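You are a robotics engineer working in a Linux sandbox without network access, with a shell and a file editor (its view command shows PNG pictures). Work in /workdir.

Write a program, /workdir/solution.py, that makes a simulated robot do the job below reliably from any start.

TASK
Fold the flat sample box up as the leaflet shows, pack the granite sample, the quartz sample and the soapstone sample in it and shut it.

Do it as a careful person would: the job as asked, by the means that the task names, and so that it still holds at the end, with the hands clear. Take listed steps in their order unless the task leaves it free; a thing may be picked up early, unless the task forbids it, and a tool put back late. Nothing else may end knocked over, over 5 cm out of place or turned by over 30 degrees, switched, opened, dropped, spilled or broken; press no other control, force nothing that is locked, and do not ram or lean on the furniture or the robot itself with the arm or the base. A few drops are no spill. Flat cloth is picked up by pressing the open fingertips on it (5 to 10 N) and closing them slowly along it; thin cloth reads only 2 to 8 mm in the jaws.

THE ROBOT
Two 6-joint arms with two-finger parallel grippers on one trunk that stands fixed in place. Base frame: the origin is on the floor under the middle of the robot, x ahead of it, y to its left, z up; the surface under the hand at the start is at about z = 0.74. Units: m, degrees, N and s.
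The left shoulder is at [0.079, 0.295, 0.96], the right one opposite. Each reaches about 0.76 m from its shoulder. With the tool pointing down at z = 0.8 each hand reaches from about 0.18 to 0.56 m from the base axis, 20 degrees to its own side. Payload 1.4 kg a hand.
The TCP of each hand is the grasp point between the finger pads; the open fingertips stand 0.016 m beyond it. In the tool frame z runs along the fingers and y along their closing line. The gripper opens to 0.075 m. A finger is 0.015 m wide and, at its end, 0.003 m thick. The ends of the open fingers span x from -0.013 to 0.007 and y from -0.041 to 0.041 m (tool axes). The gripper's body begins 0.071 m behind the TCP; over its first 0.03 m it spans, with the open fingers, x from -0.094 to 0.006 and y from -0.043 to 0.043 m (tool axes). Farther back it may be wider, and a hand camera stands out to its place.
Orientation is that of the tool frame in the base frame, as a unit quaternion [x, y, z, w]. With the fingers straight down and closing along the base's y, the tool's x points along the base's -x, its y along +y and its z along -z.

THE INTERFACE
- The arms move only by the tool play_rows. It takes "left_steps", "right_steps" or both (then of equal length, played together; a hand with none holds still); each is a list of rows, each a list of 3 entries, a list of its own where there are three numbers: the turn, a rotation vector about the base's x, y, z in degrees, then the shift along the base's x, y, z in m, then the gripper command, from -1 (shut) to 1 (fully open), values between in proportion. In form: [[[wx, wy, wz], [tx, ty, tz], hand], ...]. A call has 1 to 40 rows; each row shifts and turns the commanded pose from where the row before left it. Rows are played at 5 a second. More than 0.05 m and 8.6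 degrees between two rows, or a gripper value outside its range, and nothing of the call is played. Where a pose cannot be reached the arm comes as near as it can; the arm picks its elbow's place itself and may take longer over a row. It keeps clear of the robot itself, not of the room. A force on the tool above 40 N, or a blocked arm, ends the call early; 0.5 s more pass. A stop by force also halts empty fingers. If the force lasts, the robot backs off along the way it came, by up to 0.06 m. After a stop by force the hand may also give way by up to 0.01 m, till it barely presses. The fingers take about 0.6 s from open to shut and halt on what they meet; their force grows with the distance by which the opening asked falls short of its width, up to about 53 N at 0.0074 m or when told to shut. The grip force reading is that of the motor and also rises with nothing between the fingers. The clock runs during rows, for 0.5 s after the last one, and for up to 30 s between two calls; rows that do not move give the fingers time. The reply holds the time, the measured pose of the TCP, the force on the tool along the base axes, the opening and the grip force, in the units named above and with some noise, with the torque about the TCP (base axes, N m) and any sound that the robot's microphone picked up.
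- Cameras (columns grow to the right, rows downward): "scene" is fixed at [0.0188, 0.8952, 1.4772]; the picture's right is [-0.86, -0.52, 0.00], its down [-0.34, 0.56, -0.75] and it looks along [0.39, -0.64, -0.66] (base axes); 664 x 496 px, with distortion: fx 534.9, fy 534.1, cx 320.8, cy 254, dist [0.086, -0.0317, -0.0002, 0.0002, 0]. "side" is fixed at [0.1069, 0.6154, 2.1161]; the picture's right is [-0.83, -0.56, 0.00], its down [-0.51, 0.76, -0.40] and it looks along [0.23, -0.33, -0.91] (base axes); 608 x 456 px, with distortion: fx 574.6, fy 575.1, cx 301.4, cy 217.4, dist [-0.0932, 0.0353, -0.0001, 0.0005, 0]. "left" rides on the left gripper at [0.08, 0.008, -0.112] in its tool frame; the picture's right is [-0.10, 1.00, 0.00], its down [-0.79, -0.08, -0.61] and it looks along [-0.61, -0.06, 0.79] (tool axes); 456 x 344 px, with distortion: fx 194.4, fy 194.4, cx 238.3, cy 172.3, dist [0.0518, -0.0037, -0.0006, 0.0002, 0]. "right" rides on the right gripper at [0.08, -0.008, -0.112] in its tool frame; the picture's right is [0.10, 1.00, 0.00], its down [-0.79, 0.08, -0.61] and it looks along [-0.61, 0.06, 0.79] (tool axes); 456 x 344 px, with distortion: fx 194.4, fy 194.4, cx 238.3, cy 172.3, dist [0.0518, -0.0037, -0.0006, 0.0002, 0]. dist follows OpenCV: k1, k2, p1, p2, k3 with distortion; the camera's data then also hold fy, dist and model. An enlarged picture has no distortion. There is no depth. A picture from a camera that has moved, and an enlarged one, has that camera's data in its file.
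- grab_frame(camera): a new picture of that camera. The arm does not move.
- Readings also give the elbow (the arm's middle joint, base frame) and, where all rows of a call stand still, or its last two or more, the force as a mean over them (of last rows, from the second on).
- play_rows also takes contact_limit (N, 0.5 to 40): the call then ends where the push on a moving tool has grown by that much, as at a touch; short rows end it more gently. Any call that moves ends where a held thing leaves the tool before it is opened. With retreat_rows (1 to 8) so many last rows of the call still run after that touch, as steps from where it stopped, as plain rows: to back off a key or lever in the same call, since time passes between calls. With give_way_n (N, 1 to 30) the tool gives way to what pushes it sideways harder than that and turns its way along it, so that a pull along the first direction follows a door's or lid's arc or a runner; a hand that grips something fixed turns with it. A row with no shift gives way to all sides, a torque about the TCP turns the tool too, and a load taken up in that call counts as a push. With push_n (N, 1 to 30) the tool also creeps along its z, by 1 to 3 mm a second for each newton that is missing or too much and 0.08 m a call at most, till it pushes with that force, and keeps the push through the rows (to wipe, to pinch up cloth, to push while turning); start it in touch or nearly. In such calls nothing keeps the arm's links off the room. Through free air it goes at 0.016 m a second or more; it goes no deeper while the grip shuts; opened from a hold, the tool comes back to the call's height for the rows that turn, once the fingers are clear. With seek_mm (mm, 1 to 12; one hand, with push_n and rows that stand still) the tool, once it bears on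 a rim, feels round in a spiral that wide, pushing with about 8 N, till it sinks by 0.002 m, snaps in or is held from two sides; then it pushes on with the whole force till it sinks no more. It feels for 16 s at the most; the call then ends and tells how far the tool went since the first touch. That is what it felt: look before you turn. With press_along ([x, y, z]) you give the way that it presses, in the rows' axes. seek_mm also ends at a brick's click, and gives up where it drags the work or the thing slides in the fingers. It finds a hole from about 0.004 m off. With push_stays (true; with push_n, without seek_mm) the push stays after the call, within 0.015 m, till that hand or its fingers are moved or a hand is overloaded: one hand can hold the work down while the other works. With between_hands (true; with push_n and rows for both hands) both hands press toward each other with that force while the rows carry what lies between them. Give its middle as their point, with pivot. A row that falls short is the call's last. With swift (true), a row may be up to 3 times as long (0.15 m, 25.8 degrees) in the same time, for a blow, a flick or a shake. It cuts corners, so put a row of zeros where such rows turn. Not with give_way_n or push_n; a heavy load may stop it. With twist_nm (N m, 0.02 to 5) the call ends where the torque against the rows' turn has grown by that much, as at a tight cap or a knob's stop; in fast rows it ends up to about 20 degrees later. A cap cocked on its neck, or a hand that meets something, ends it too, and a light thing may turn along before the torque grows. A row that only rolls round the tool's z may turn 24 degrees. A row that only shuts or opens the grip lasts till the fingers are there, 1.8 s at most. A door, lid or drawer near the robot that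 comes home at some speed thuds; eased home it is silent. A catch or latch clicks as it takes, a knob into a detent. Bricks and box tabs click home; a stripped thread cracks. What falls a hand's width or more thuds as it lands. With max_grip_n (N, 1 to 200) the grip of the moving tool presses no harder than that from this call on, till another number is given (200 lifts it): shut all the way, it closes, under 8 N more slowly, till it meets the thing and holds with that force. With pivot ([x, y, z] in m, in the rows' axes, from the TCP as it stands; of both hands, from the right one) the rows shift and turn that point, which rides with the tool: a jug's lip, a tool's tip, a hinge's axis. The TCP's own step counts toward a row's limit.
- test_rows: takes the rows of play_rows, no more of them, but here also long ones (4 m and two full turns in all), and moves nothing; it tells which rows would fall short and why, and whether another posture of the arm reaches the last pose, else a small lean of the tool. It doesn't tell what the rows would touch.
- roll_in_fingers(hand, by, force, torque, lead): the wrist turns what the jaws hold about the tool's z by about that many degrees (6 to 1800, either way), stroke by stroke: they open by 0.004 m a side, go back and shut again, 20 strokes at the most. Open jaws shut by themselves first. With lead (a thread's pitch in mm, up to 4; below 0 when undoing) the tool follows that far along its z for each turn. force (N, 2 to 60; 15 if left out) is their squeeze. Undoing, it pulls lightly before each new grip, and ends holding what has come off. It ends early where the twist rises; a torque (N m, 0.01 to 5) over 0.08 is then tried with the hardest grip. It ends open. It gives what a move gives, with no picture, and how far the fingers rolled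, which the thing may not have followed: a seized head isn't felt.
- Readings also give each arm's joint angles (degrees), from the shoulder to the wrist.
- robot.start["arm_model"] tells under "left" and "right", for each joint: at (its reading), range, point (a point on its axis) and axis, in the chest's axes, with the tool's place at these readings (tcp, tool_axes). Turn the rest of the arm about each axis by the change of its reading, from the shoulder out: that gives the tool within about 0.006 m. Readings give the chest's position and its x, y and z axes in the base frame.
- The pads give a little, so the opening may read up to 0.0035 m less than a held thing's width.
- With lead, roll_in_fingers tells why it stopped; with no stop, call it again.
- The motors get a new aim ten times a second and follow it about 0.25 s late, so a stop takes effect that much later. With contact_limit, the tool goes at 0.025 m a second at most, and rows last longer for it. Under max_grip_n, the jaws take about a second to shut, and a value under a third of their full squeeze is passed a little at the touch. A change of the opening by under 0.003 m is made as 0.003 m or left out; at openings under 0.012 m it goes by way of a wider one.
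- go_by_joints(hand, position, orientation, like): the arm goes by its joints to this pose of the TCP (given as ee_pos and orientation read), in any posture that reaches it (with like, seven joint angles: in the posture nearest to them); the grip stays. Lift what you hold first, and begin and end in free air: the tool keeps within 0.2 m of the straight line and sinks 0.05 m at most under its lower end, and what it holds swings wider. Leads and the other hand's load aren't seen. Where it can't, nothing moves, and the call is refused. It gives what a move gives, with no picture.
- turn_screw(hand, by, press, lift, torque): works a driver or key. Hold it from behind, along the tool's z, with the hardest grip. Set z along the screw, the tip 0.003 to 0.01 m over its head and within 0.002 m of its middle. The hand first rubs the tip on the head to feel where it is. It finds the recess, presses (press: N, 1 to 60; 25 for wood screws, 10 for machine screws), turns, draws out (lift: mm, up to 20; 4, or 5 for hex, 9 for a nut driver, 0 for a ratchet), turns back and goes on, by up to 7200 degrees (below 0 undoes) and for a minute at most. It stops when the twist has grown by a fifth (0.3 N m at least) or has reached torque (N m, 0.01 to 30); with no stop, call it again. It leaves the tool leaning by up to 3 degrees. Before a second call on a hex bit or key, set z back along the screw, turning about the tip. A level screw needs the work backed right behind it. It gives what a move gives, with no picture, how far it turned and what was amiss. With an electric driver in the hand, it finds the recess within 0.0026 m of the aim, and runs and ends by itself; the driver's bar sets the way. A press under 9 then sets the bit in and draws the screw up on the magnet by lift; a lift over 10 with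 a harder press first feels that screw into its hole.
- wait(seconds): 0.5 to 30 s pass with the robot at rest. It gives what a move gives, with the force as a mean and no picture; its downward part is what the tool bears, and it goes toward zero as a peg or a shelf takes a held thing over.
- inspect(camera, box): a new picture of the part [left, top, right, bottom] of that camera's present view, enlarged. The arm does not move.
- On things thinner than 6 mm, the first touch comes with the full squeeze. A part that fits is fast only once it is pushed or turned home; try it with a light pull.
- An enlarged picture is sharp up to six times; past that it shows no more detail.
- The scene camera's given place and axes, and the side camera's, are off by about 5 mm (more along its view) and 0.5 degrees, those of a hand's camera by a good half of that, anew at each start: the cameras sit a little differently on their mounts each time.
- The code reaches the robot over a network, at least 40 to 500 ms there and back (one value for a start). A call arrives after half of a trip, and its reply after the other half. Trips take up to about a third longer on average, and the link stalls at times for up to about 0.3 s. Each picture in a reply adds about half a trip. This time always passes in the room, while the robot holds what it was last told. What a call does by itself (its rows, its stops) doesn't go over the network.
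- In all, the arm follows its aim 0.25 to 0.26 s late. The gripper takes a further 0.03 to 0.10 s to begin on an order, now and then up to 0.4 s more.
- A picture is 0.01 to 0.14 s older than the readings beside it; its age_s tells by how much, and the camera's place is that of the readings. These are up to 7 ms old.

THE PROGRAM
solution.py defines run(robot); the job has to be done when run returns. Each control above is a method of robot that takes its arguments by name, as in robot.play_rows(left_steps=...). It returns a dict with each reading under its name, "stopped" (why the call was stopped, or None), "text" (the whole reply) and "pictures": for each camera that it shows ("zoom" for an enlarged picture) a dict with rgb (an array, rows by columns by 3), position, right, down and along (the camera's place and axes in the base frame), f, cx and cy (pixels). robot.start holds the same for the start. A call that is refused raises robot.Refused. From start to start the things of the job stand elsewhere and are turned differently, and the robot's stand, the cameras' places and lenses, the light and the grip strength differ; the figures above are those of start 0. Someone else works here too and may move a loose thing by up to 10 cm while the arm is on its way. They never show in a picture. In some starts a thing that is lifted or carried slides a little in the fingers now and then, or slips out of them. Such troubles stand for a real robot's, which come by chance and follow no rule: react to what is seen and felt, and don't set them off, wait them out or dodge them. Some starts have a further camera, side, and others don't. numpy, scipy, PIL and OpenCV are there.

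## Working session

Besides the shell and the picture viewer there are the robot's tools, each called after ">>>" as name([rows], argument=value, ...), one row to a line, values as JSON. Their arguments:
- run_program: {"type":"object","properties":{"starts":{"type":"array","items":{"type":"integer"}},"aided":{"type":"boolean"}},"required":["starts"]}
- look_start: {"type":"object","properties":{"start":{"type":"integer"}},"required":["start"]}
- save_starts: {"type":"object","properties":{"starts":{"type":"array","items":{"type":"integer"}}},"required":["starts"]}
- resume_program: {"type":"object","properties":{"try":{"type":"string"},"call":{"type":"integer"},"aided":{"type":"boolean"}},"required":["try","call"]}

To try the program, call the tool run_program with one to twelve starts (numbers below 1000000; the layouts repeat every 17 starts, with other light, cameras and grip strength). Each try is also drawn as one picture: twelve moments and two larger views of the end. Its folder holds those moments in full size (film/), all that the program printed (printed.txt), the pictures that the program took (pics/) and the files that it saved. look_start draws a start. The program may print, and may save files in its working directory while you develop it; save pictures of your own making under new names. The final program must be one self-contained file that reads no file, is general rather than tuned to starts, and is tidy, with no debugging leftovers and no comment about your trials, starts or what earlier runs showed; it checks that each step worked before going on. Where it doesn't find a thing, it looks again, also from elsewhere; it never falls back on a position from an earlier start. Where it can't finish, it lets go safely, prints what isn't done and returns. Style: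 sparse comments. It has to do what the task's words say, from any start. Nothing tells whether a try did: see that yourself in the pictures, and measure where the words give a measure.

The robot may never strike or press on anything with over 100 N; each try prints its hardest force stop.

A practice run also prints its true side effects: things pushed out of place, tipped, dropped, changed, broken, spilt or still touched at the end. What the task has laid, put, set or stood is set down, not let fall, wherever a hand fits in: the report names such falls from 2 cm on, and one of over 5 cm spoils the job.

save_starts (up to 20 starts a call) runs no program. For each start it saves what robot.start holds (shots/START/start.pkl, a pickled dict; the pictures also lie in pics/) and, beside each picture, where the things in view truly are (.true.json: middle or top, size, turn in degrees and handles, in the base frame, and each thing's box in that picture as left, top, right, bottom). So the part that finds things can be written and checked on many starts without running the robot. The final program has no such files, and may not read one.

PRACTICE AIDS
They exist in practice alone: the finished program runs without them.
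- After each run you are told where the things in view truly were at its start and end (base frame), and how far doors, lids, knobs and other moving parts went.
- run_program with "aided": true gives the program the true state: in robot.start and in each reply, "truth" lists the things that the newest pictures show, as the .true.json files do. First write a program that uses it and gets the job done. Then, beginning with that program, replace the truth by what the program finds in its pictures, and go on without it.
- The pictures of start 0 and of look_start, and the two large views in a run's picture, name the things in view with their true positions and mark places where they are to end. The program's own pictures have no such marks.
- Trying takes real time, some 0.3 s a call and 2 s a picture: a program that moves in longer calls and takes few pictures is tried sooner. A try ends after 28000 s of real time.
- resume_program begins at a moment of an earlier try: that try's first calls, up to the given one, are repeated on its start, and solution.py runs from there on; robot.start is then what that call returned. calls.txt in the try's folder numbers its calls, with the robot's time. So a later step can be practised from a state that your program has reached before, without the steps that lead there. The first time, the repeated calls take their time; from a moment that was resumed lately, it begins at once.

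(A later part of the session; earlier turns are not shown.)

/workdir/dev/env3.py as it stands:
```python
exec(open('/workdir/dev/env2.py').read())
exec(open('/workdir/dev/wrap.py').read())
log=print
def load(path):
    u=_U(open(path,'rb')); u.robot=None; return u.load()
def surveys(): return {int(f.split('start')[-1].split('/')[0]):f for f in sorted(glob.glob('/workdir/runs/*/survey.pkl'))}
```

```bash
cd /workdir; cat src/f_motion.py src/g_plan.py src/h_work.py
```

```text
# ---------------------------------------------------------------- motion

OPEN = 0.075
STAND = 0.165               # how near even a command may come to the robot's stand
STRAIN = np.radians(16)     # a joint that trails its command by much more counts as blocked


def fingertip(side, gap, x=0.):
    """Inner corner of a fingertip in the tool frame."""
    return np.array([x, side * gap / 2, TIP])


class Way:
    """A true pose of the tool, with its opening and the pushes that it is to give."""

    def __init__(self, R, point, at=(0, 0, 0), gap=None, pushes=()):
        self.R, self.p, self.gap, self.pushes = R, point - R @ at, gap, pushes

    def moved(self, shift, gap=None):
        return Way(self.R, self.p + shift, gap=self.gap if gap is None else gap)

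    def pushing(self, at, force):
        return Way(self.R, self.p, gap=self.gap, pushes=[*self.pushes, (at, force)])

    def eased(self, share):
        return Way(self.R, self.p, gap=self.gap, pushes=[(at, force * share) for at, force in self.pushes])

    @property
    def tip(self):
        return self.p + self.R[:, 2] * TIP


class Hand:
    """Turns true poses into commands for a soft arm, and its readings into joint angles."""

    def __init__(self, start, name):
        self.name, self.arm = name, Arm(start, name)
        self.lead, self.load, self.asked = np.zeros(6), np.zeros(6), OPEN
        self.read(start)
        self.halt()
        camera = View(start['pictures'][name])
        p, R = self.pose
        self.mount = R.T @ (camera.p - p), R.T @ camera.R

    def read(self, reply):
        if self.name + '_ee_pos' in reply:
            R = Rotation.from_quat(reply[self.name + '_orientation']).as_matrix()
            self.pose = np.array(reply[self.name + '_ee_pos']), R
            self.q = (self.arm.ik(*self.pose)[0] + np.radians(reply[self.name + '_joint angles'])[self.arm.joints]) / 2
            self.gap, self.squeeze = reply[self.name + '_opening'], reply[self.name + '_gripper_force']
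            self.force = np.array(reply[self.name + '_contact_force'])

    def halt(self, aim=None):
        self.aim, self.goal, self.trim = self.q if aim is None else aim, self.q, np.zeros(6)
        self.load = SERVO * (self.aim - self.q)

    def relax(self):
        """At rest in free air, the command can be no farther from the readings than friction allows."""
        self.aim = self.q + np.clip(self.aim - self.q, -2 * FRICTION, 2 * FRICTION)

    @property
    def posture(self):
        lag = self.goal - self.q
        load = self.load + SERVO * (lag - np.clip(lag, -FRICTION / 2, FRICTION / 2))
        return self.q + self.arm.sag(self.q) - PLAY * self.lead - GEAR * load

    def strain(self, q, pushes):
        """Joint torques for the pushes, and the share of them that can be asked for."""
        if not pushes:
            return np.zeros(6), 1
        load = self.arm.torque(q, pushes)
        share = 1 / max(1, abs(load / SERVO).max() / STRAIN)
        while share > .3:
            p, R = self.arm.fk(q + share * load / SERVO)
            if ((SHUT_CLOUD + CLOUD_SPREAD * OPEN) @ R[0]).min() + p[0] > STAND + .005:
                break
            share -= .04
        return load, share

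    def command(self, q, pushes=()):
        self.load = np.multiply(*self.strain(q, pushes))
        goal = q - self.arm.sag(q) + GEAR * self.load
        self.lead = np.clip(self.lead + (goal - self.goal) / np.radians(.15), -1, 1)
        self.goal = goal
        return goal + self.load / SERVO + (.9 * FRICTION + PLAY) * self.lead + self.trim

    def step(self, q):
        (p0, R0), (p1, R1) = self.arm.fk(self.aim), self.arm.fk(q)
        self.aim = q
        return np.degrees(rlog(R1 @ R0.T)), p1 - p0


class Body:
    """The robot's two hands and its cameras."""

    def __init__(self, robot):
        self.robot = robot
        self.hands = {name: Hand(robot.start, name) for name in SIDE}
        self.fixed = {name: View(picture) for name, picture in robot.start['pictures'].items() if name not in SIDE}
        self.world = World({n: h.arm for n, h in self.hands.items()}, {n: h.posture for n, h in self.hands.items()})
        self.tables, self.jammed = {}, False

    def call(self, control, **arguments):
        reply = getattr(self.robot, control)(**arguments)
        for hand in self.hands.values():
            hand.read(reply)
        return reply

    def here(self, name):
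        hand = self.hands[name]
        p, R = self.world.tool(name, hand.posture)
        return Way(R, p, gap=hand.asked)

    def play(self, aims, pace=.02, turn=6., **options):
        """Play joint aims and openings, as many for each hand; tells whether all were played."""
        rows, passed = {name: [] for name in aims}, {name: [(self.hands[name].aim, self.hands[name].asked)] for name in aims}
        for row in zip(*aims.values()):
            moves = [self.hands[name].step(q) for name, (q, _) in zip(aims, row)]
            n = int(max(max(norm(w) / turn, norm(d) / pace) for w, d in moves)) + 1
            for name, (q, gap), (w, d) in zip(aims, row, moves):
                hand = self.hands[name]
                gaps = np.linspace(hand.asked, hand.asked if gap is None else np.clip(gap, 0, OPEN), n + 1)[1:]
                rows[name] += [[(w / n).tolist(), (d / n).tolist(), float(2 * g / OPEN - 1)] for g in gaps]
                passed[name] += zip(np.linspace(passed[name][-1][0], q, n + 1)[1:], gaps)
                hand.asked = gaps[-1]
        total = len(next(iter(rows.values())))
        for part in np.array_split(np.arange(total), (total + 39) // 40):
            reply = self.call('play_rows', **{name + '_steps': rows[name][part[0]:part[-1] + 1] for name in rows}, **options)
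            self.jammed = bool(reply['stopped']) and 'left the tool' not in reply['stopped']
            short = {key.split()[0]: str(reply[key]) for key in reply if 'out of reach' in key}
            if reply['stopped'] or short:
                last = re.search(r'row (\d+)', reply['stopped'] or ' '.join(short.values()))
                i = part[0] + (min(int(last[1]), len(part)) if last else len(part))
                for name in rows:
                    (before, _), (aim, self.hands[name].asked) = passed[name][i - 1:i + 1]
                    self.hands[name].halt((before + aim) / 2 if name in short else aim)
                for name in SIDE if reply['stopped'] else ():
                    self.hands[name].halt()
                return False
        return True

    def follow(self, paths, **options):
        aims = {}
        for name, ways in paths.items():
            aims[name] = []
            for way in ways:
                q, margin = self.world.joints(name, way.p, way.R)
                if margin < -3:
                    raise Trouble('the %s hand cannot reach its work' % name)
                aims[name].append((q, way))
        return self.play({name: [(self.hands[name].command(q, way.pushes), way.gap) for q, way in aims[name]]
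                          for name in aims}, **options)

    def glide(self, name, way, step=.012, **options):
        """Move on a straight line, easing the pushes in."""
        here = self.here(name)
        w = rlog(way.R @ here.R.T)
        n = int(max(norm(way.p - here.p) / step, norm(w) / .1)) + 1
        ways = [Way(rexp(w * t) @ here.R, here.p + (way.p - here.p) * t, gap=way.gap, pushes=way.pushes)
                for t in np.linspace(0, 1, n + 1)[1:]]
        return self.follow({name: ways}, **options)

    def settle(self, name, way, tolerance=.0008):
        """Work the friction's lag out of a pose in free air."""
        hand = self.hands[name]
        self.glide(name, way)
        for _ in range(3):
            here = self.here(name)
            if norm(here.p - way.p) + .05 * norm(rlog(here.R @ way.R.T)) < tolerance:
                break
            miss = self.world.joints(name, way.p, way.R)[0] - hand.posture
            off = abs(miss) > np.radians(.07)
            stuck = off & (miss * hand.lead > 0)
            hand.trim += np.clip(miss, -.02, .02) * np.where(stuck, 1, .5 * off)
            hand.lead = np.where(off, np.sign(miss), hand.lead)
            self.follow({name: [way]})

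    def jaws(self, name, gap, rows=1, **options):
        return self.play({name: [(self.hands[name].aim, gap)] * rows}, **options)

    def view(self, name, picture):
        view = View(picture)
        view.name, view.table = name, self.tables.get(name, view.table)
        view.mount = self.hands[name].mount if name in SIDE else (self.fixed[name].p, self.fixed[name].R)
        view.postures = {n: (h.posture, h.gap) for n, h in self.hands.items()}
        return self.world.aim(view)

    def picture(self, name, around=None):
        """A picture of a camera, enlarged to the given points if there are any."""
        if around is None:
            return self.view(name, self.call('grab_frame', camera=name)['pictures'][name])
        camera = self.fixed[name]
        uv = camera.project(around)
        low, high = np.clip(uv.min(0) - 12, 0, camera.size - 60), np.clip(uv.max(0) + 12, 60, camera.size)
        reply = self.call('inspect', camera=name, box=[int(v) for v in np.r_[low, np.maximum(high, low + 60)]])
        return self.view(name, reply['pictures']['zoom'])
# ---------------------------------------------------------------- clearance and travel

class Planner(Body):
    """Keeps the arms off the table, the card, the other things and each other."""

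    def solid(self, name, q, gap):
        p, R = self.world.tool(name, q)
        centres, radii = self.hands[name].arm.link_balls(q)
        points = (SHUT_CLOUD + CLOUD_SPREAD * gap) @ R.T + p
        return np.vstack([points, centres]), np.r_[np.zeros(len(points)), radii]

    def standing(self, name):
        return self.solid(name, self.hands[name].posture, self.hands[name].gap)

    def clearance(self, solid, box, other=None, working=False):
        """Least distance to anything; the fingers of a working hand may touch the card and the table."""
        P, r = solid
        n = len(SHUT_CLOUD)
        body = np.r_[SHUT_CLOUD[:, 2] < -.05 if working else np.ones(n, bool), np.ones(len(P) - n, bool)]
        card = box.distance(P[body]) - r[body]
        moving = np.r_[:n, n + 8:len(P)]
        mount = norm(np.maximum(P[moving][:, ::2] - [STAND - .005, .89], 0)) - r[moving]
        things = np.where(body, self.room.distance(P), self.room.distance(P, tall=True)) - r
        least = min(card.min(), (P[body, 2] - r[body]).min() - TABLE, mount.min(), things.min(),
                    (cdist(P[:n], P[n:n + 6]) - r[n:n + 6]).min())
        if other is not None:
            least = min(least, (cdist(P, other[0]) - r[:, None] - other[1]).min() - .025)
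        return least

    def rate(self, name, ways, boxes, other=None, enough=-9.):
        """How comfortably a hand can take these poses: 1 is ample, below 0 it cannot."""
        joints = [self.world.joints(name, way.p, way.R) for way in ways]
        worth = min(1., min(margin for _, margin in joints) / 12)
        for (q, _), way, box in zip(joints, ways, itertools.cycle(boxes)):
            if worth > enough:
                worth = min(worth, self.clearance(self.solid(name, q, way.gap), box, other, True) / .015,
                            self.hands[name].strain(q, way.pushes)[1] * 2.5 - 1)
        return worth

    def travel(self, name, way):
        """Go through free air, by way of higher poses where the direct way is not clear."""
        hand, box, other = self.hands[name], self.world.box, self.standing(OTHER[name])
        gap = max(hand.gap, hand.asked if way.gap is None else way.gap)
        ends = [hand.posture, self.world.joints(name, way.p, way.R)[0]]

        def free(q):
            return self.clearance(self.solid(name, q, gap), box, other)

        def between(stops):
            return [a + (b - a) * t for a, b in zip(stops, stops[1:])
                    for t in np.linspace(0, 1, int(abs(b - a).max() / .08) + 2)[1:]]

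        def raised(q, by):
            return q - np.radians(by) * np.array([0, 1, .3, -1.3 if q[3] + np.radians(by) < 1.2 else 0, 0, 0])

        routes = [ends] + [[ends[0], raised(ends[0], a), raised(ends[1], b), ends[1]]
                           for a, b in ((6, 6), (12, 12), (4, 20), (20, 4), (20, 20), (30, 30), (42, 42))]
        for base in (ends[0][0], ends[1][0], (ends[0][0] + ends[1][0]) / 2):
            for roll in (ends[0][5], ends[1][5]):
                high = np.r_[base, np.radians([-10, 85, 55, 90]), roll]
                routes.append([ends[0], raised(ends[0], 15), high, raised(ends[1], 15), ends[1]])
        floor = [free(q) - .003 for q in ends]
        best = None
        for route in routes:
            qs = between(route)
            spare = min(free(q) - min(.025, *[f + .04 * abs(q - e).max() for f, e in zip(floor, ends)]) for q in qs)
            if best is None or spare > best[0]:
                best = spare, qs
            if spare > 0:
                break
        if best[0] < -.02:
            raise Trouble('the %s hand finds no free way' % name)
        if not self.play({name: [(hand.command(q), way.gap) for q in best[1]]}, pace=.04, turn=8):
            raise Trouble('the %s hand was stopped on its way' % name)
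        relax_log(self, name)  #dbg
        hand.relax()
# ---------------------------------------------------------------- skills

NEAR, FAR = (0, 95, 75), (10, 85, 65)
PARKING = {'left': -62, 'right': -10}


def keyed(keys, steps):
    """Rows that lead from the first key through the others, with so many steps for each stretch."""
    keys = np.array(keys, float)
    return [a + (b - a) * t for a, b, n in zip(keys, keys[1:], itertools.cycle(steps)) for t in np.linspace(0, 1, n + 1)[1:]]


def foremost(R, along):
    """The point of the shut fingertips that leads in a direction."""
    w = np.clip(R.T @ along / .1, -1, 1)
    return np.array([.007 * w[0], .003 * w[1], TIP])


class Worker(Planner):
    """Looking, choosing a stance, pinning the card with one hand and working on it with the other."""

    def __init__(self, robot):
        super().__init__(robot)
        self.hold = None        # the hand that pins the card, and its pose
        self.shapes = ()        # the shapes that the fold in hand may have been left in

    @property
    def box(self):
        return self.world.box

    def pictures(self, cameras, around):
        return [self.picture(c, None if c in SIDE else around) for c in cameras if c in SIDE or c in self.fixed]

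    def look(self, *cameras, loose=1., shapes=()):
        """Correct the estimate by new pictures; where they do not fit it, the fixed cameras are asked too."""
        around = np.vstack([self.box.folded(shape).rim() for shape in [{}, *shapes[::7]]])
        views = self.pictures(cameras, around)
        self.world.disturb(.003 * loose, 1.2 * loose)
        if not self.world.update(views, shapes):
            views += self.pictures(set(self.fixed) - set(cameras), around)
            if not self.world.update(views, shapes):
                raise Trouble('the box is not where it was')
        return views

    def expect(self, angles, doubt):
        for name, angle in angles.items():
            self.world.expect(name, angle, doubt)

    def check(self, cameras, expected, doubt=5):
        """See how the fold in hand has turned out."""
        self.expect(expected, doubt)
        self.look(*cameras, loose=1.7, shapes=self.shapes)

    def lookout(self, name, turn, pitch=NEAR):
        p, R = self.world.tool(name, np.radians([turn, *pitch, 90, 0]))
        return Way(R, p)

    def parked(self, name):
        return self.solid(name, np.radians([PARKING[name], *NEAR, 90, 0]), OPEN)

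    def park(self, name):
        way = self.lookout(name, PARKING[name])
        if norm(self.here(name).p - way.p) > .03:
            self.travel(name, way)

    def withdraw(self, name, shift=.06 * Z):
        """Take a hand out of touch, as far as it can reach."""
        self.hands[name].trim *= 0
        here = self.here(name)
        for share in (1, .75, .5, .25):
            if self.world.joints(name, here.p + shift * share, here.R)[1] > 1:
                return self.glide(name, here.moved(shift * share), step=.02)

    def choose(self, options, boxes, other=None):
        """The best of the options (cost, hand, ways, stance): its worth, hand, stance and ways."""
        best = -9, None, None, None
        for cost, name, ways, stance in sorted(options, key=lambda option: option[0]):
            if 1 - cost > best[0]:
                worth = self.rate(name, ways, boxes, other or self.parked(OTHER[name]), best[0] + cost) - cost
                if worth > best[0]:
                    best = worth, name, stance, ways
        return best

    def swept(self, name, ways):
        solids = [self.solid(name, self.world.joints(name, way.p, way.R)[0], way.gap) for way in ways]
        P, r = (np.concatenate(column) for column in zip(*solids))
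        kept = np.unique(np.c_[np.round(P / .02), r], axis=0, return_index=True)[1]
        return P[kept], r[kept]

    def plan_hold(self, name, box, spots, leans, gap, force, other):
        """The best way of pinning the flat card at one of the spots: its worth and the pose."""
        rim = box.rim()
        upright, options = rim[rim[:, 2] > TABLE + .012], []
        for (u, v), lean, heading, k in itertools.product(spots, leans, range(0, 360, 20), (1, -1)):
            d = np.array([cos(heading), sin(heading), 0])
            if d @ unit(box.at(u, v) - self.hands[name].arm.points[0]) < .3:
                continue
            z, across = d * sin(lean) - Z * cos(lean), np.cross(Z, d)
            for y in [across] if gap else [across, np.cross(z, across)]:
                R = frame(z, k * y)
                at = foremost(R, -Z)
                way = Way(R, box.at(u, v, THICK), at=at, gap=gap, pushes=[(at, -Z * force)])
                room = finger_distance((upright - way.p) @ R, gap).min() / .015
                options.append((lean / 300 + max(0, 1 - room), name, [way], way))
        worth, _, way, _ = self.choose(options, [box], other)
        return worth, way

    def land(self, name, way):
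        """Set the fingertips down on their spot before they push, and again if they wander off it."""
        offset = np.zeros(3)
        for _ in range(3):
            self.settle(name, way.moved(offset + Z * .005), .001)
            self.follow({name: [way.moved(offset + Z * z) for z in (.003, .001, -.001, -.002)]
                         + [way.eased(share) for share in (.15, .4, .7, 1, 1)]}, pace=.01)
            miss = way.tip - self.here(name).tip
            log('   landed', fmt(miss @ self.box.R * 1000))  #dbg
            if abs(miss @ self.box.v) < .003:
                return
            offset += miss * (X + Y)
            self.follow({name: [way.eased(.3), way.moved(Z * .008)]})
            self.hands[name].trim *= 0

    def pin(self, name, way):
        self.travel(name, way.moved(Z * .05))
        self.look(name)
        self.glide(name, way.moved(Z * .008))
        self.follow({name: [way.moved(0 * Z), way, way]}, pace=.01)
        self.hold = name, way

    def unpin(self):
        if self.hold:
            (name, way), self.hold = self.hold, None
            self.follow({name: [way.moved(0 * Z)]})
            self.withdraw(name)
            self.park(name)

    def work(self, name, ways, **options):
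        """Follow the ways while the other hand, if it pins the card, takes up their pushes."""
        paths = {name: ways}
        if self.hold:
            holder, pin = self.hold
            paths[holder] = [pin.pushing(pin.pushes[0][0], -.5 * sum(f for _, f in way.pushes) * (X + Y)) for way in ways]
        if not self.follow(paths, **options) and self.jammed:
            raise Trouble('the %s hand met too much resistance' % name)

    def stroke(self, name, ways, every=2, most=3., gain=.5, pace=.01):
        """Work along the ways, pushing harder where the fingertips fall behind."""
        hand, extra = self.hands[name], np.zeros(3)
        for i in range(0, len(ways), every):
            part = [way.pushing(Z * TIP, extra) for way in ways[i:i + every]]
            self.work(name, part, pace=pace)
            miss = part[-1].tip - self.here(name).tip
            trace(self, name, i, miss, extra)  #dbg
            p, R, P, A = hand.arm.chain(hand.q)
            J = np.cross(A, p + R @ Z * TIP - P)
            extra = extra + gain * np.linalg.solve(J.T @ (J / SERVO[:, None]), miss)
            extra *= min(1, most / max(norm(extra), 1e-9))

    def let_go(self):
        """Open, back off and park both hands from wherever they are."""
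        self.hold = None
        for hand in self.hands.values():
            hand.halt()
        for name in sorted(SIDE, key=lambda name: -self.here(name).p[2]):
            hand = self.hands[name]
            try:
                self.jaws(name, hand.gap + .012, rows=3, max_grip_n=200)
                if self.clearance(self.standing(name), self.box) < .03:
                    self.withdraw(name, -self.here(name).R[:, 2] * .03)
                    self.withdraw(name)
                self.park(name)
            except (Trouble, self.robot.Refused):
                hand.halt()
```

```bash
cd /workdir; cat src/i_ways.py; cat dev/wrap.py dev/har.py dev/off.py
```

```text
# ---------------------------------------------------------------- finger paths, in the box's frame

EARS = [name for name in NAMES if 'ear' in name]
PROP, PROPPED = .04, .0955
SPRING = (13, 170), (0, 97)     # bend given, angle kept


class Lever:
    """One finger pins the parent panel while the other takes the free edge round the crease."""
    TILT = 35

    def __init__(self, box, name, stance, rest):
        along, self.skew, self.k = stance
        self.pivot, self.axis, self.out = box.hinge(name)
        self.depth, self.rest = .0428 if name in SIDE else .034, rest
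        self.inset = min(self.depth + .003, OPEN - .006 - self.depth * cos(max(rest - 6, 0)))
        self.pin = self.pivot + self.axis * along - self.out * self.inset + Z * THICK / 2
        self.tilt = max(self.chord(rest)[0] - 21, -2.3)

    def reach(self):
        """The farthest bend. The hand turns with the edge, which slides on the pad only once it stands steep to it."""
        angle = next((a for a in range(60, 120) if self.shape(a)[0] >= self.TILT), 120)
        return 170 if angle - self.TILT >= 61 else angle

    def reached(self, way, gap):
        """The bend that an opening tells of, allowing for the pinning finger having crept."""
        self.inset = max((self.pivot - way.p - way.R @ fingertip(-self.k, gap)) @ self.out, .02)
        return min(range(60, 176), key=lambda angle: abs(self.shape(angle)[1] - gap))

    def chord(self, angle):
        """Slope and length of the line from the pinning finger to the free edge."""
        x = self.inset + self.depth * cos(angle) + THICK / 2 * sin(angle)
        z = self.depth * sin(angle) - THICK / 2 * (1 + cos(angle))
        return np.degrees(np.arctan2(z, x)), np.hypot(x, z)

    def shape(self, angle):
        """Tilt and opening of the jaws that hold the panel at an angle."""
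        slope, length = self.chord(angle)
        tilt = min(self.TILT, self.tilt + slope - self.chord(self.rest)[0])
        if angle > 90 + tilt:
            return tilt, (self.inset * sin(angle) + THICK / 2 * (1 + cos(angle))) / sin(angle - tilt)
        return tilt, length * cos(slope - tilt)

    def way(self, tilt, gap, up=0., press=0., seat=0., lift=0 * Z, pull=0.):
        R = rot(self.axis, tilt) @ rot(self.out, self.skew) @ frame(-Z, self.k * self.out)
        x = .007 * np.sign(-R[2, 0]) * min(1, abs(self.skew) / 3)
        inner, outer = fingertip(-self.k, gap, x), fingertip(self.k, gap, x)
        return Way(R, self.pin + Z * (up + .003 * max(sin(tilt), 0)), at=inner, gap=gap,
                   pushes=[(inner, -Z * press - lift), (outer, lift - Z * seat - self.out * pull)])

    def bent(self, angle, squeezing=False):
        share = min(1, (angle - self.rest) / (5 + .6 * self.rest))
        way = self.way(*self.shape(angle), press=22, lift=rot(self.axis, angle) @ Z * 6 * share,
                       pull=np.interp(angle, (60, 130), (7, 3)) * share)
        way.gap = 0 if squeezing else way.gap - np.interp(angle, (70, 110), (.006, 0))
        return way


def pinch_way(box, name, u, v, heading, k, gap):
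    """The jaws on both faces of a panel, pointing along it."""
    R = box.Rs[PANEL[name]]
    return Way(frame(R @ [cos(heading), sin(heading), 0], k * R[:, 2]), box.on(name, u, v), gap=gap)


def wall_way(box, stance, gap):
    wall, v, skew, k = stance
    return pinch_way(box, wall, SIDE[wall] * .134, v, 90 + SIDE[wall] * 90 + skew, k, gap)


def ear_ways(box, name, lean, angles):
    """One finger takes an ear round and squeezes it against its wall, which the other backs."""
    wall = name.split()[0]
    inward, out = -SIDE[wall] * box.u, box.v * (-1 if 'front' in name else 1)
    k = -np.sign(frame(-Z, inward)[:, 0] @ out)
    R = rot(box.u, lean) @ frame(-Z, k * inward)
    root = box.folded({wall: 86}).on(wall, SIDE[wall] * .125, .0786 * (out @ box.v))
    ways = []
    for a in angles:
        across = .036 * sin(a) + .002 * (a > 90)
        gap = max(0, across + np.interp(a, (120, 155), (.01, .002)))
        push = (inward * cos(a) - out * sin(a)) * np.interp(a, (0, 60, 120, 150), (0, 1.3, 1.3, 0))
        ways.append(Way(R, root + inward * across + out * .036 * cos(a), at=[0, k * gap / 2, .004], gap=gap,
                        pushes=[(fingertip(k, gap), push)]))
    return ways


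def front_axes(box, stance, tilt):
    skew, k = stance
    return rot(box.u, tilt) @ rot(box.v, skew) @ frame(-Z, k * box.v)


def front_way(box, stance, v, z, tilt, gap, inward=0., up=0., ask=None):
    """The outer fingertip at a place (mm) before the front wall."""
    at = fingertip(-stance[1], gap / 1000)
    return Way(front_axes(box, stance, tilt), box.at(0, v / 1000, z / 1000), at=at,
               gap=(gap if ask is None else ask) / 1000, pushes=[(at, box.v * inward + Z * up)])


def prop_way(box, stance, u=PROPPED, press=20):
    """One finger pins the floor; the other, outside a side wall, has its pad at u and holds that wall upright."""
    wall, v, lean, k = stance
    R = rot(box.v, -2 * SIDE[wall]) @ rot(box.u, -lean) @ frame(-Z, k * SIDE[wall] * box.u)
    gap = u - PROP
    at = fingertip(-k, gap, foremost(R, -Z)[0])
    return Way(R, box.at(SIDE[wall] * PROP, v, THICK), at=at, gap=gap, pushes=[(at, -Z * press)])


LIFT = [(-179, .6, 12, 55, 0, -6), (-173, .6, 12, 55, 6, -6), (-173, 1, 12, 55, 5, 0), (-172, 8, 14, 55, 5, .6),
        (-169, 20, 18, 55, 4.8, .6), (-160, 38, 22, 55, 4.5, .3), (-146, 55, 24, 55, 4, .3), (-131, 66, 24, 55, 3.5, .5)]
LEAVE = [(-150, 62, 24, 55, 1, 0), (-165, 70, 24, 55, 0, 0), (-200, 75, 24, 55, 0, 0)]

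# Angles of front, top and inner wall; tilt; pushes across and along the inner wall; play of the jaws; backing push.
ROLL = np.array([(10, 1, 1, 35, 0, 0, -9, 0), (41, 3, 3, 35, 1.8, .5, -9, 0), (62, 6, 5, 22, 2.4, .5, -9, 0),
                 (87, 7, 6, 7, 2.8, .5, -9, 0), (90, 16, 12, 6, 6, .8, -9, 0), (90, 34, 12, 8, 6.2, 1, 0, 0),
                 (90, 56, 12, 12, 6, .5, 8, 0), (90, 78, 13, 14, 7, -.5, 8, 0), (90, 86, 26, 10, 9, 0, 3, 1.5),
                 (90, 88, 48, 5, 8, 0, 0, 5), (90, 90, 68, 3, 8, 0, -1, 9), (90, 90, 90, 3, 9, 0, -2, 10)])


def roll_way(box, stance, front, top, inner, tilt, across, along, play, backing):
    """The inner finger takes the inner wall up and over, the outer one backs the front wall."""
    k, shaped = stance[1], box.folded({'front': front, 'top': top, 'inner': inner})
    _, d, n = shaped.Rs[PANEL['inner']].T
    p = shaped.on('inner', 0, -.1628, -THICK / 2 - .0102 * max(0, sin(min(98 - tilt - front - top - inner, 90))))
    apex = shaped.on('front', 0, -.1253, -THICK / 2)
    back = np.interp(top + inner, (80, 100), (.003, 0))
    gap = np.clip(((p - apex) @ box.v - back + play / 1000) / cos(tilt), 0, OPEN)
    at = fingertip(k, gap + 2 * back)
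    return Way(front_axes(box, stance, tilt), p, at=at, gap=gap,
               pushes=[(at, n * across + d * along), (fingertip(-k, gap) - Z * max(0, (apex - p)[2]), box.v * backing)])


def roll_keys(front, curl):
    """The rolling motion, taken up where the front wall and the curl of its two creases now stand."""
    totals = ROLL[:, :3].sum(1)
    keys = []
    for total in np.arange(front + curl, 274, 4.5):
        key = np.array([np.interp(total, totals, column) for column in ROLL.T])
        if key[1] + key[2] < curl:
            key[:3] = total - curl, curl / 2, curl / 2
        key[4:6] *= min(1, (total - front - curl) / 14)
        keys.append(key)
    return keys


def horn_way(box, lean, press=0., inward=0., up=0.):
    """Both fingertips on top of the front wall; their flat side guides the flap in."""
    at = np.array([-.007, 0, TIP])
    return Way(rot(box.u, lean) @ frame(-Z, box.u), box.at(0, -.0795, .0468 + up), at=at, gap=.04,
               pushes=[(at, -Z * press), (X * .007, box.v * inward)])


def stone_way(stone, stance, gap, up=0., press=0.):
    k, tilt = stance
    y = k * np.array([cos(stone.yaw), sin(stone.yaw), 0])
    R = rot(y, tilt) @ frame(-Z, y)
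    return Way(R, stone.p + Z * (.004 + up), at=foremost(R, -Z) * (X + Z), gap=gap, pushes=[(0 * Z, -Z * press)])


def swing_way(box, stance, angle, gap, pull=0.):
    """The flap pinched, with the lid swung up about the foot of the back wall."""
    u, skew, k = stance
    flap = box.angle['flap'] + np.interp(angle, (0, 40, 100), (8, 4, -14))
    way = pinch_way(box.folded({'back': angle * .93, 'lid': angle * .07, 'flap': flap}), 'flap', u, .306, skew - 90, k, gap)
    r = unit(way.p - box.at(u, .0815))
    return way.pushing(0 * Z, (np.cross(box.u, r) * 1.3 + r) * pull * min(1, angle / 12))


SWEEP = [(185, 85, 0, 0), (150, 85, -.3, .2), (115, 84, -1.6, 0), (84, 82, -3, 0), (53, 80, -4, -1.5), (20, 79, -3, -2),
         (-10, 79, -2, -1.5)]


def sweep_way(box, stance, v, z, back, up, tilt=60):
    """The shut fingers at a place (mm) on the back of the lid."""
    u, heading, k = stance
    d = rot(Z, heading) @ -box.v
    R = frame(d * sin(tilt) - Z * cos(tilt), np.cross(Z, d)) @ rot(Z, 90 * k)
    at = foremost(R, np.cross(box.u, box.R @ [0, v - 81.5, z - 30]) * .003) * (Y + Z)
    return Way(R, box.at(u, v / 1000, z / 1000), at=at, gap=0, pushes=[(at, box.R @ [0, back, up])])


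# ================================================================ development harness
import pickle, glob, sys, io, traceback, time
np.set_printoptions(precision=4,suppress=True,linewidth=200)
LOG=open('log.txt','w')
def log(*a): print(*a,file=LOG,flush=True)
def fmt(v,n=1): return '['+' '.join('%.*f'%(n,x) for x in np.ravel(v))+']'
TRUE_NAME={'flap':'lid flap','front':'front wall','top':'wall top','inner':'inner wall','back':'back wall','left':'left side','right':'right side','left wing':'left lid wing','right wing':'right lid wing'}
class Proxy:
    def __init__(s,robot):
        s.r=robot; s.start=robot.start; s.Refused=robot.Refused; s.n=0; s.T={}; s.fresh={}; s.clock=0; s.note(robot.start)
    def note(s,r):
        if 'truth' in r:
            s.fresh={t['name'].replace('flat sample box ',''):t for t in r['truth']}; s.T.update(s.fresh)
        s.clock=r.get('clock',getattr(s,'clock',0))
    def __getattr__(s,name):
        if name.startswith('_'): raise AttributeError(name)
        def f(**k):
            s.n+=1; r=getattr(s.r,name)(**k); s.note(r)
            odd={a:b for a,b in r.items() if a not in s.start and a not in('truth','pictures') and not any(w in a for w in('stops so far','stopped','allow a turn','taken','times;','mean force','mean_force'))}
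            if r.get('stopped') or odd: log('   #%d'%s.n,name,'STOP' if r.get('stopped') else '',str(r.get('stopped') or '')[:160],str(odd)[:260])
            for line in r.get('text','').split('\n'):
                if any(w in line.lower() for w in ('click','sound','heard','thud','crack','snap')): log('   #%d'%s.n,'SOUND',line[:200])
            return r
        return f
    def angles(s): return {n:s.T[TRUE_NAME.get(n,n)]['now'] for n in NAMES[1:] if 'now' in s.T.get(TRUE_NAME.get(n,n),{})}
def short(d): return ' '.join('%s=%.0f'%(''.join(w[0] for w in n.split()) if ' ' in n else n,a) for n,a in d.items() if abs(a)>.9)
class _P(pickle.Pickler):
    def persistent_id(s,o):
        if isinstance(o,Proxy): return 'robot'
        if isinstance(o,type) and globals().get(o.__name__) is o and o.__name__ not in('Rotation','cKDTree'): return o.__name__
    def reducer_override(s,o):
        c=type(o)
        if not isinstance(o,(type,Proxy)) and globals().get(c.__name__) is c and hasattr(o,'__dict__') and c.__name__ not in('Rotation','cKDTree'):
            import copyreg; return copyreg._reconstructor,(c,object,None),o.__dict__
        return NotImplemented
class _U(pickle.Unpickler):
    def persistent_load(s,i): return s.robot if i=='robot' else globals()[i]
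def checkpoint(B,tag):
    r=B.robot; _P(open('ck_%d.pkl'%r.n,'wb')).dump((B,r.n,r.T,list(r.start))); log('== checkpoint',tag,'call',r.n,'t',r.clock,'|',short(r.angles()))
def restore(robot,run,n):
    u=_U(open(glob.glob('/workdir/runs/%s*/ck_%d.pkl'%(run,n))[0],'rb')); u.robot=robot
    B,robot.n,T,keys=u.load(); robot.T={**T,**robot.T}; robot.start={**dict.fromkeys(keys),**robot.start}; return B
def dump(o,name): _P(open(name,'wb')).dump(o)
WATCH=('front','top','inner','back','lid','flap','left front ear'); TRACE=set(); SAVE=False; FILM=set()
def truebox(B): return B.robot.T.get('flat sample box')
def lag(B,h):
    H=B.hands[h]; p,R=H.arm.fk(H.aim); return '%s lag %.0fmm %.0fdeg q%s'%(h[0],norm(p-H.pose[0])*1000,np.degrees(norm(rlog(R@H.pose[1].T))),fmt(np.degrees(H.aim-H.q),0))
def relax_log(B,h):
    H=B.hands[h]; k=abs(H.aim-H.q)/FRICTION
    if k.max()>1.9: log('   relax #%d'%B.robot.n,h,fmt(np.degrees(H.aim-H.q)))
def trace(B,h,i,miss,extra):
    if sys._getframe(2).f_code.co_name in TRACE:
        H=B.hands[h]; R=B.box.R; a=B.robot.angles()
        log('    ~',i,'miss',fmt(miss@R*1000),'gap %.1f sq %.0f'%(H.gap*1000,H.squeeze),'x',fmt(extra@R),short({n:a[n] for n in a if n in WATCH}),'box',fmt(((np.array(truebox(B)['centre'])-B.box.p)@R*1000)[:2],0))
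def state(B,h,tag,*names):
    r=B.robot; H=B.hands[h]; box=B.box; a=r.angles()
    if any(w in tag for w in FILM): B.picture('scene',box.rim())
    log(tag,'#%d'%r.n,'tip',fmt((B.here(h).tip-box.p)@box.R*1000,0),'gap %.1f sq %.0f'%(H.gap*1000,H.squeeze),'F',fmt(H.force@box.R,0),' '.join('%.0f'%a[n] for n in names if n in a))
def log_stone(B,n,s):
    t=B.robot.T.get(n+' sample')
    if s is None or t is None: return log('  stone',n,s and '%.2f'%s.score,t and t['centre'])
    log('  stone',n,'%.2f'%s.score,'err',fmt((s.p-t['centre'])[:2]@rot(Z,s.yaw)[:2,:2]*1000,0),'%.0f'%wrap(s.yaw-t['yaw'],180),'true',fmt((np.array(t['centre'])-B.box.p)@B.box.R*1000,0),t.get('tilt'))
def log_stones(B,found):
    for n in TINTS: log_stone(B,n,B.stones.get(n))
def on_trouble(B,t):
    log('   at #%d'%B.robot.n,short(B.robot.angles()))
    if STRICT: raise SystemExit
STRICT=False
_update=World.update
def update(W,views,shapes=()):
    r=CUR.robot; before=(W.x.copy(),W.cov.copy()); ok=_update(W,views,shapes); t=truebox(CUR); box=W.box; a=r.angles(); share=W.share; sc=getattr(W,'scores',None)
    if SAVE and (shapes or not ok): dump((W.arms,before,[slim(v) for v in views],shapes,a,t),'look_%d.pkl'%r.n)
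    off={n:box.angle[n]-a[n] for n in a if abs(box.angle[n]-a[n])>4.5}
    err=t and np.r_[(box.p-t['centre'])[:2]*1000,wrap(box.yaw-t['yaw'])]
    if shapes or off or not ok or share<.42 or (t and norm(err)>7):
        log('  look #%d'%r.n,''.join(v.name[:2] for v in views),'%.2f'%share,fmt(err,0) if t else '',' '.join('%.0f/%.0f'%(box.angle[n],a.get(n,-99)) for n in (shapes[0] if shapes else ())),('sc %.0f %.0f %s'%(sc[0],sc[1],fmt(list(sc[2].values()),0)) if shapes else ''),('OFF '+short(off)) if off else '')
    return ok
def slim(v):
    import copy; v=copy.copy(v); v.light=v.warmth=None; return v
World.update=update
_hinit=Hand.__init__
def drive(robot,resume=None,first=0,last=99,prep=None):
    global CUR
    t0=time.time(); robot=Proxy(robot)
    CUR=B=restore(robot,*resume) if resume else Job(robot)
    if prep: prep(B)
    try:
        for i,(what,*step) in list(enumerate(B.steps()))[first:last+1]:
            B.attempt(*step); checkpoint(B,'%d %s (%.0fs)'%(i,what,time.time()-t0))
        print('DONE')
    except Trouble as t: log('GAVE UP',t); print('GAVE UP',t)
    except SystemExit: print('STRICT')
    except Exception: log(traceback.format_exc()); print('CRASH')
    t=truebox(B); log('end',short(robot.angles()))
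exec(open('/workdir/dev/env3.py').read())
def trace(*a): pass
def state(*a): pass
class Fake:
    def __init__(s,i): s.start=start(i); s.Refused=Exception
class NoRoom:
    def distance(s,P,tall=False): return np.full(P.shape[:-1],1.)
def mk(x,y,yaw,ang={}):
    s=np.zeros(5+len(NAMES)); s[:3]=x,y,TABLE; s[5]=np.radians(yaw); return Box(s).folded(ang)
WALLS={'left':84,'right':84}; EARED={**WALLS,**{n:88 for n in EARS}}
TRAY={n:90 for n in NAMES if 'ear' in n or n in('left','right','front','top','inner')}
READY={**TRAY,'left wing':92,'right wing':92,'flap':55}
def rateall(B,x,y,yaw):
    m=lambda a: mk(x,y,yaw,a); r=[B.plan_crease(m({}),n)[0] for n in SIDE]
    r+=[B.plan_ears(m(WALLS),EARS)[0],B.plan_front(m(EARED))[0]]
    r+=[B.plan_crease(m(TRAY),n)[0] for n in('left wing','right wing')]+[B.plan_crease(m({**READY,'flap':0}),'flap')[0]]
    r+=[B.plan_swing(m(READY))[0],B.plan_sweep(m(READY))[0]]
    b=m({**READY,'back':90,'lid':70}); r+=[B.rate('left',[horn_way(b,42),horn_way(b,-5)],[b,m(TRAY)])]
    return np.array(r)
def log_stones(*a): pass
def log_stone(*a): pass
def job_of(i):
    B0,V,T=load('/tmp/sv%d.pkl'%i); B=Job(Fake(i)); B.world=B0.world; B.room=B0.room; B.hands=B0.hands; return B,V,T
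def relax_log(*a): pass
```

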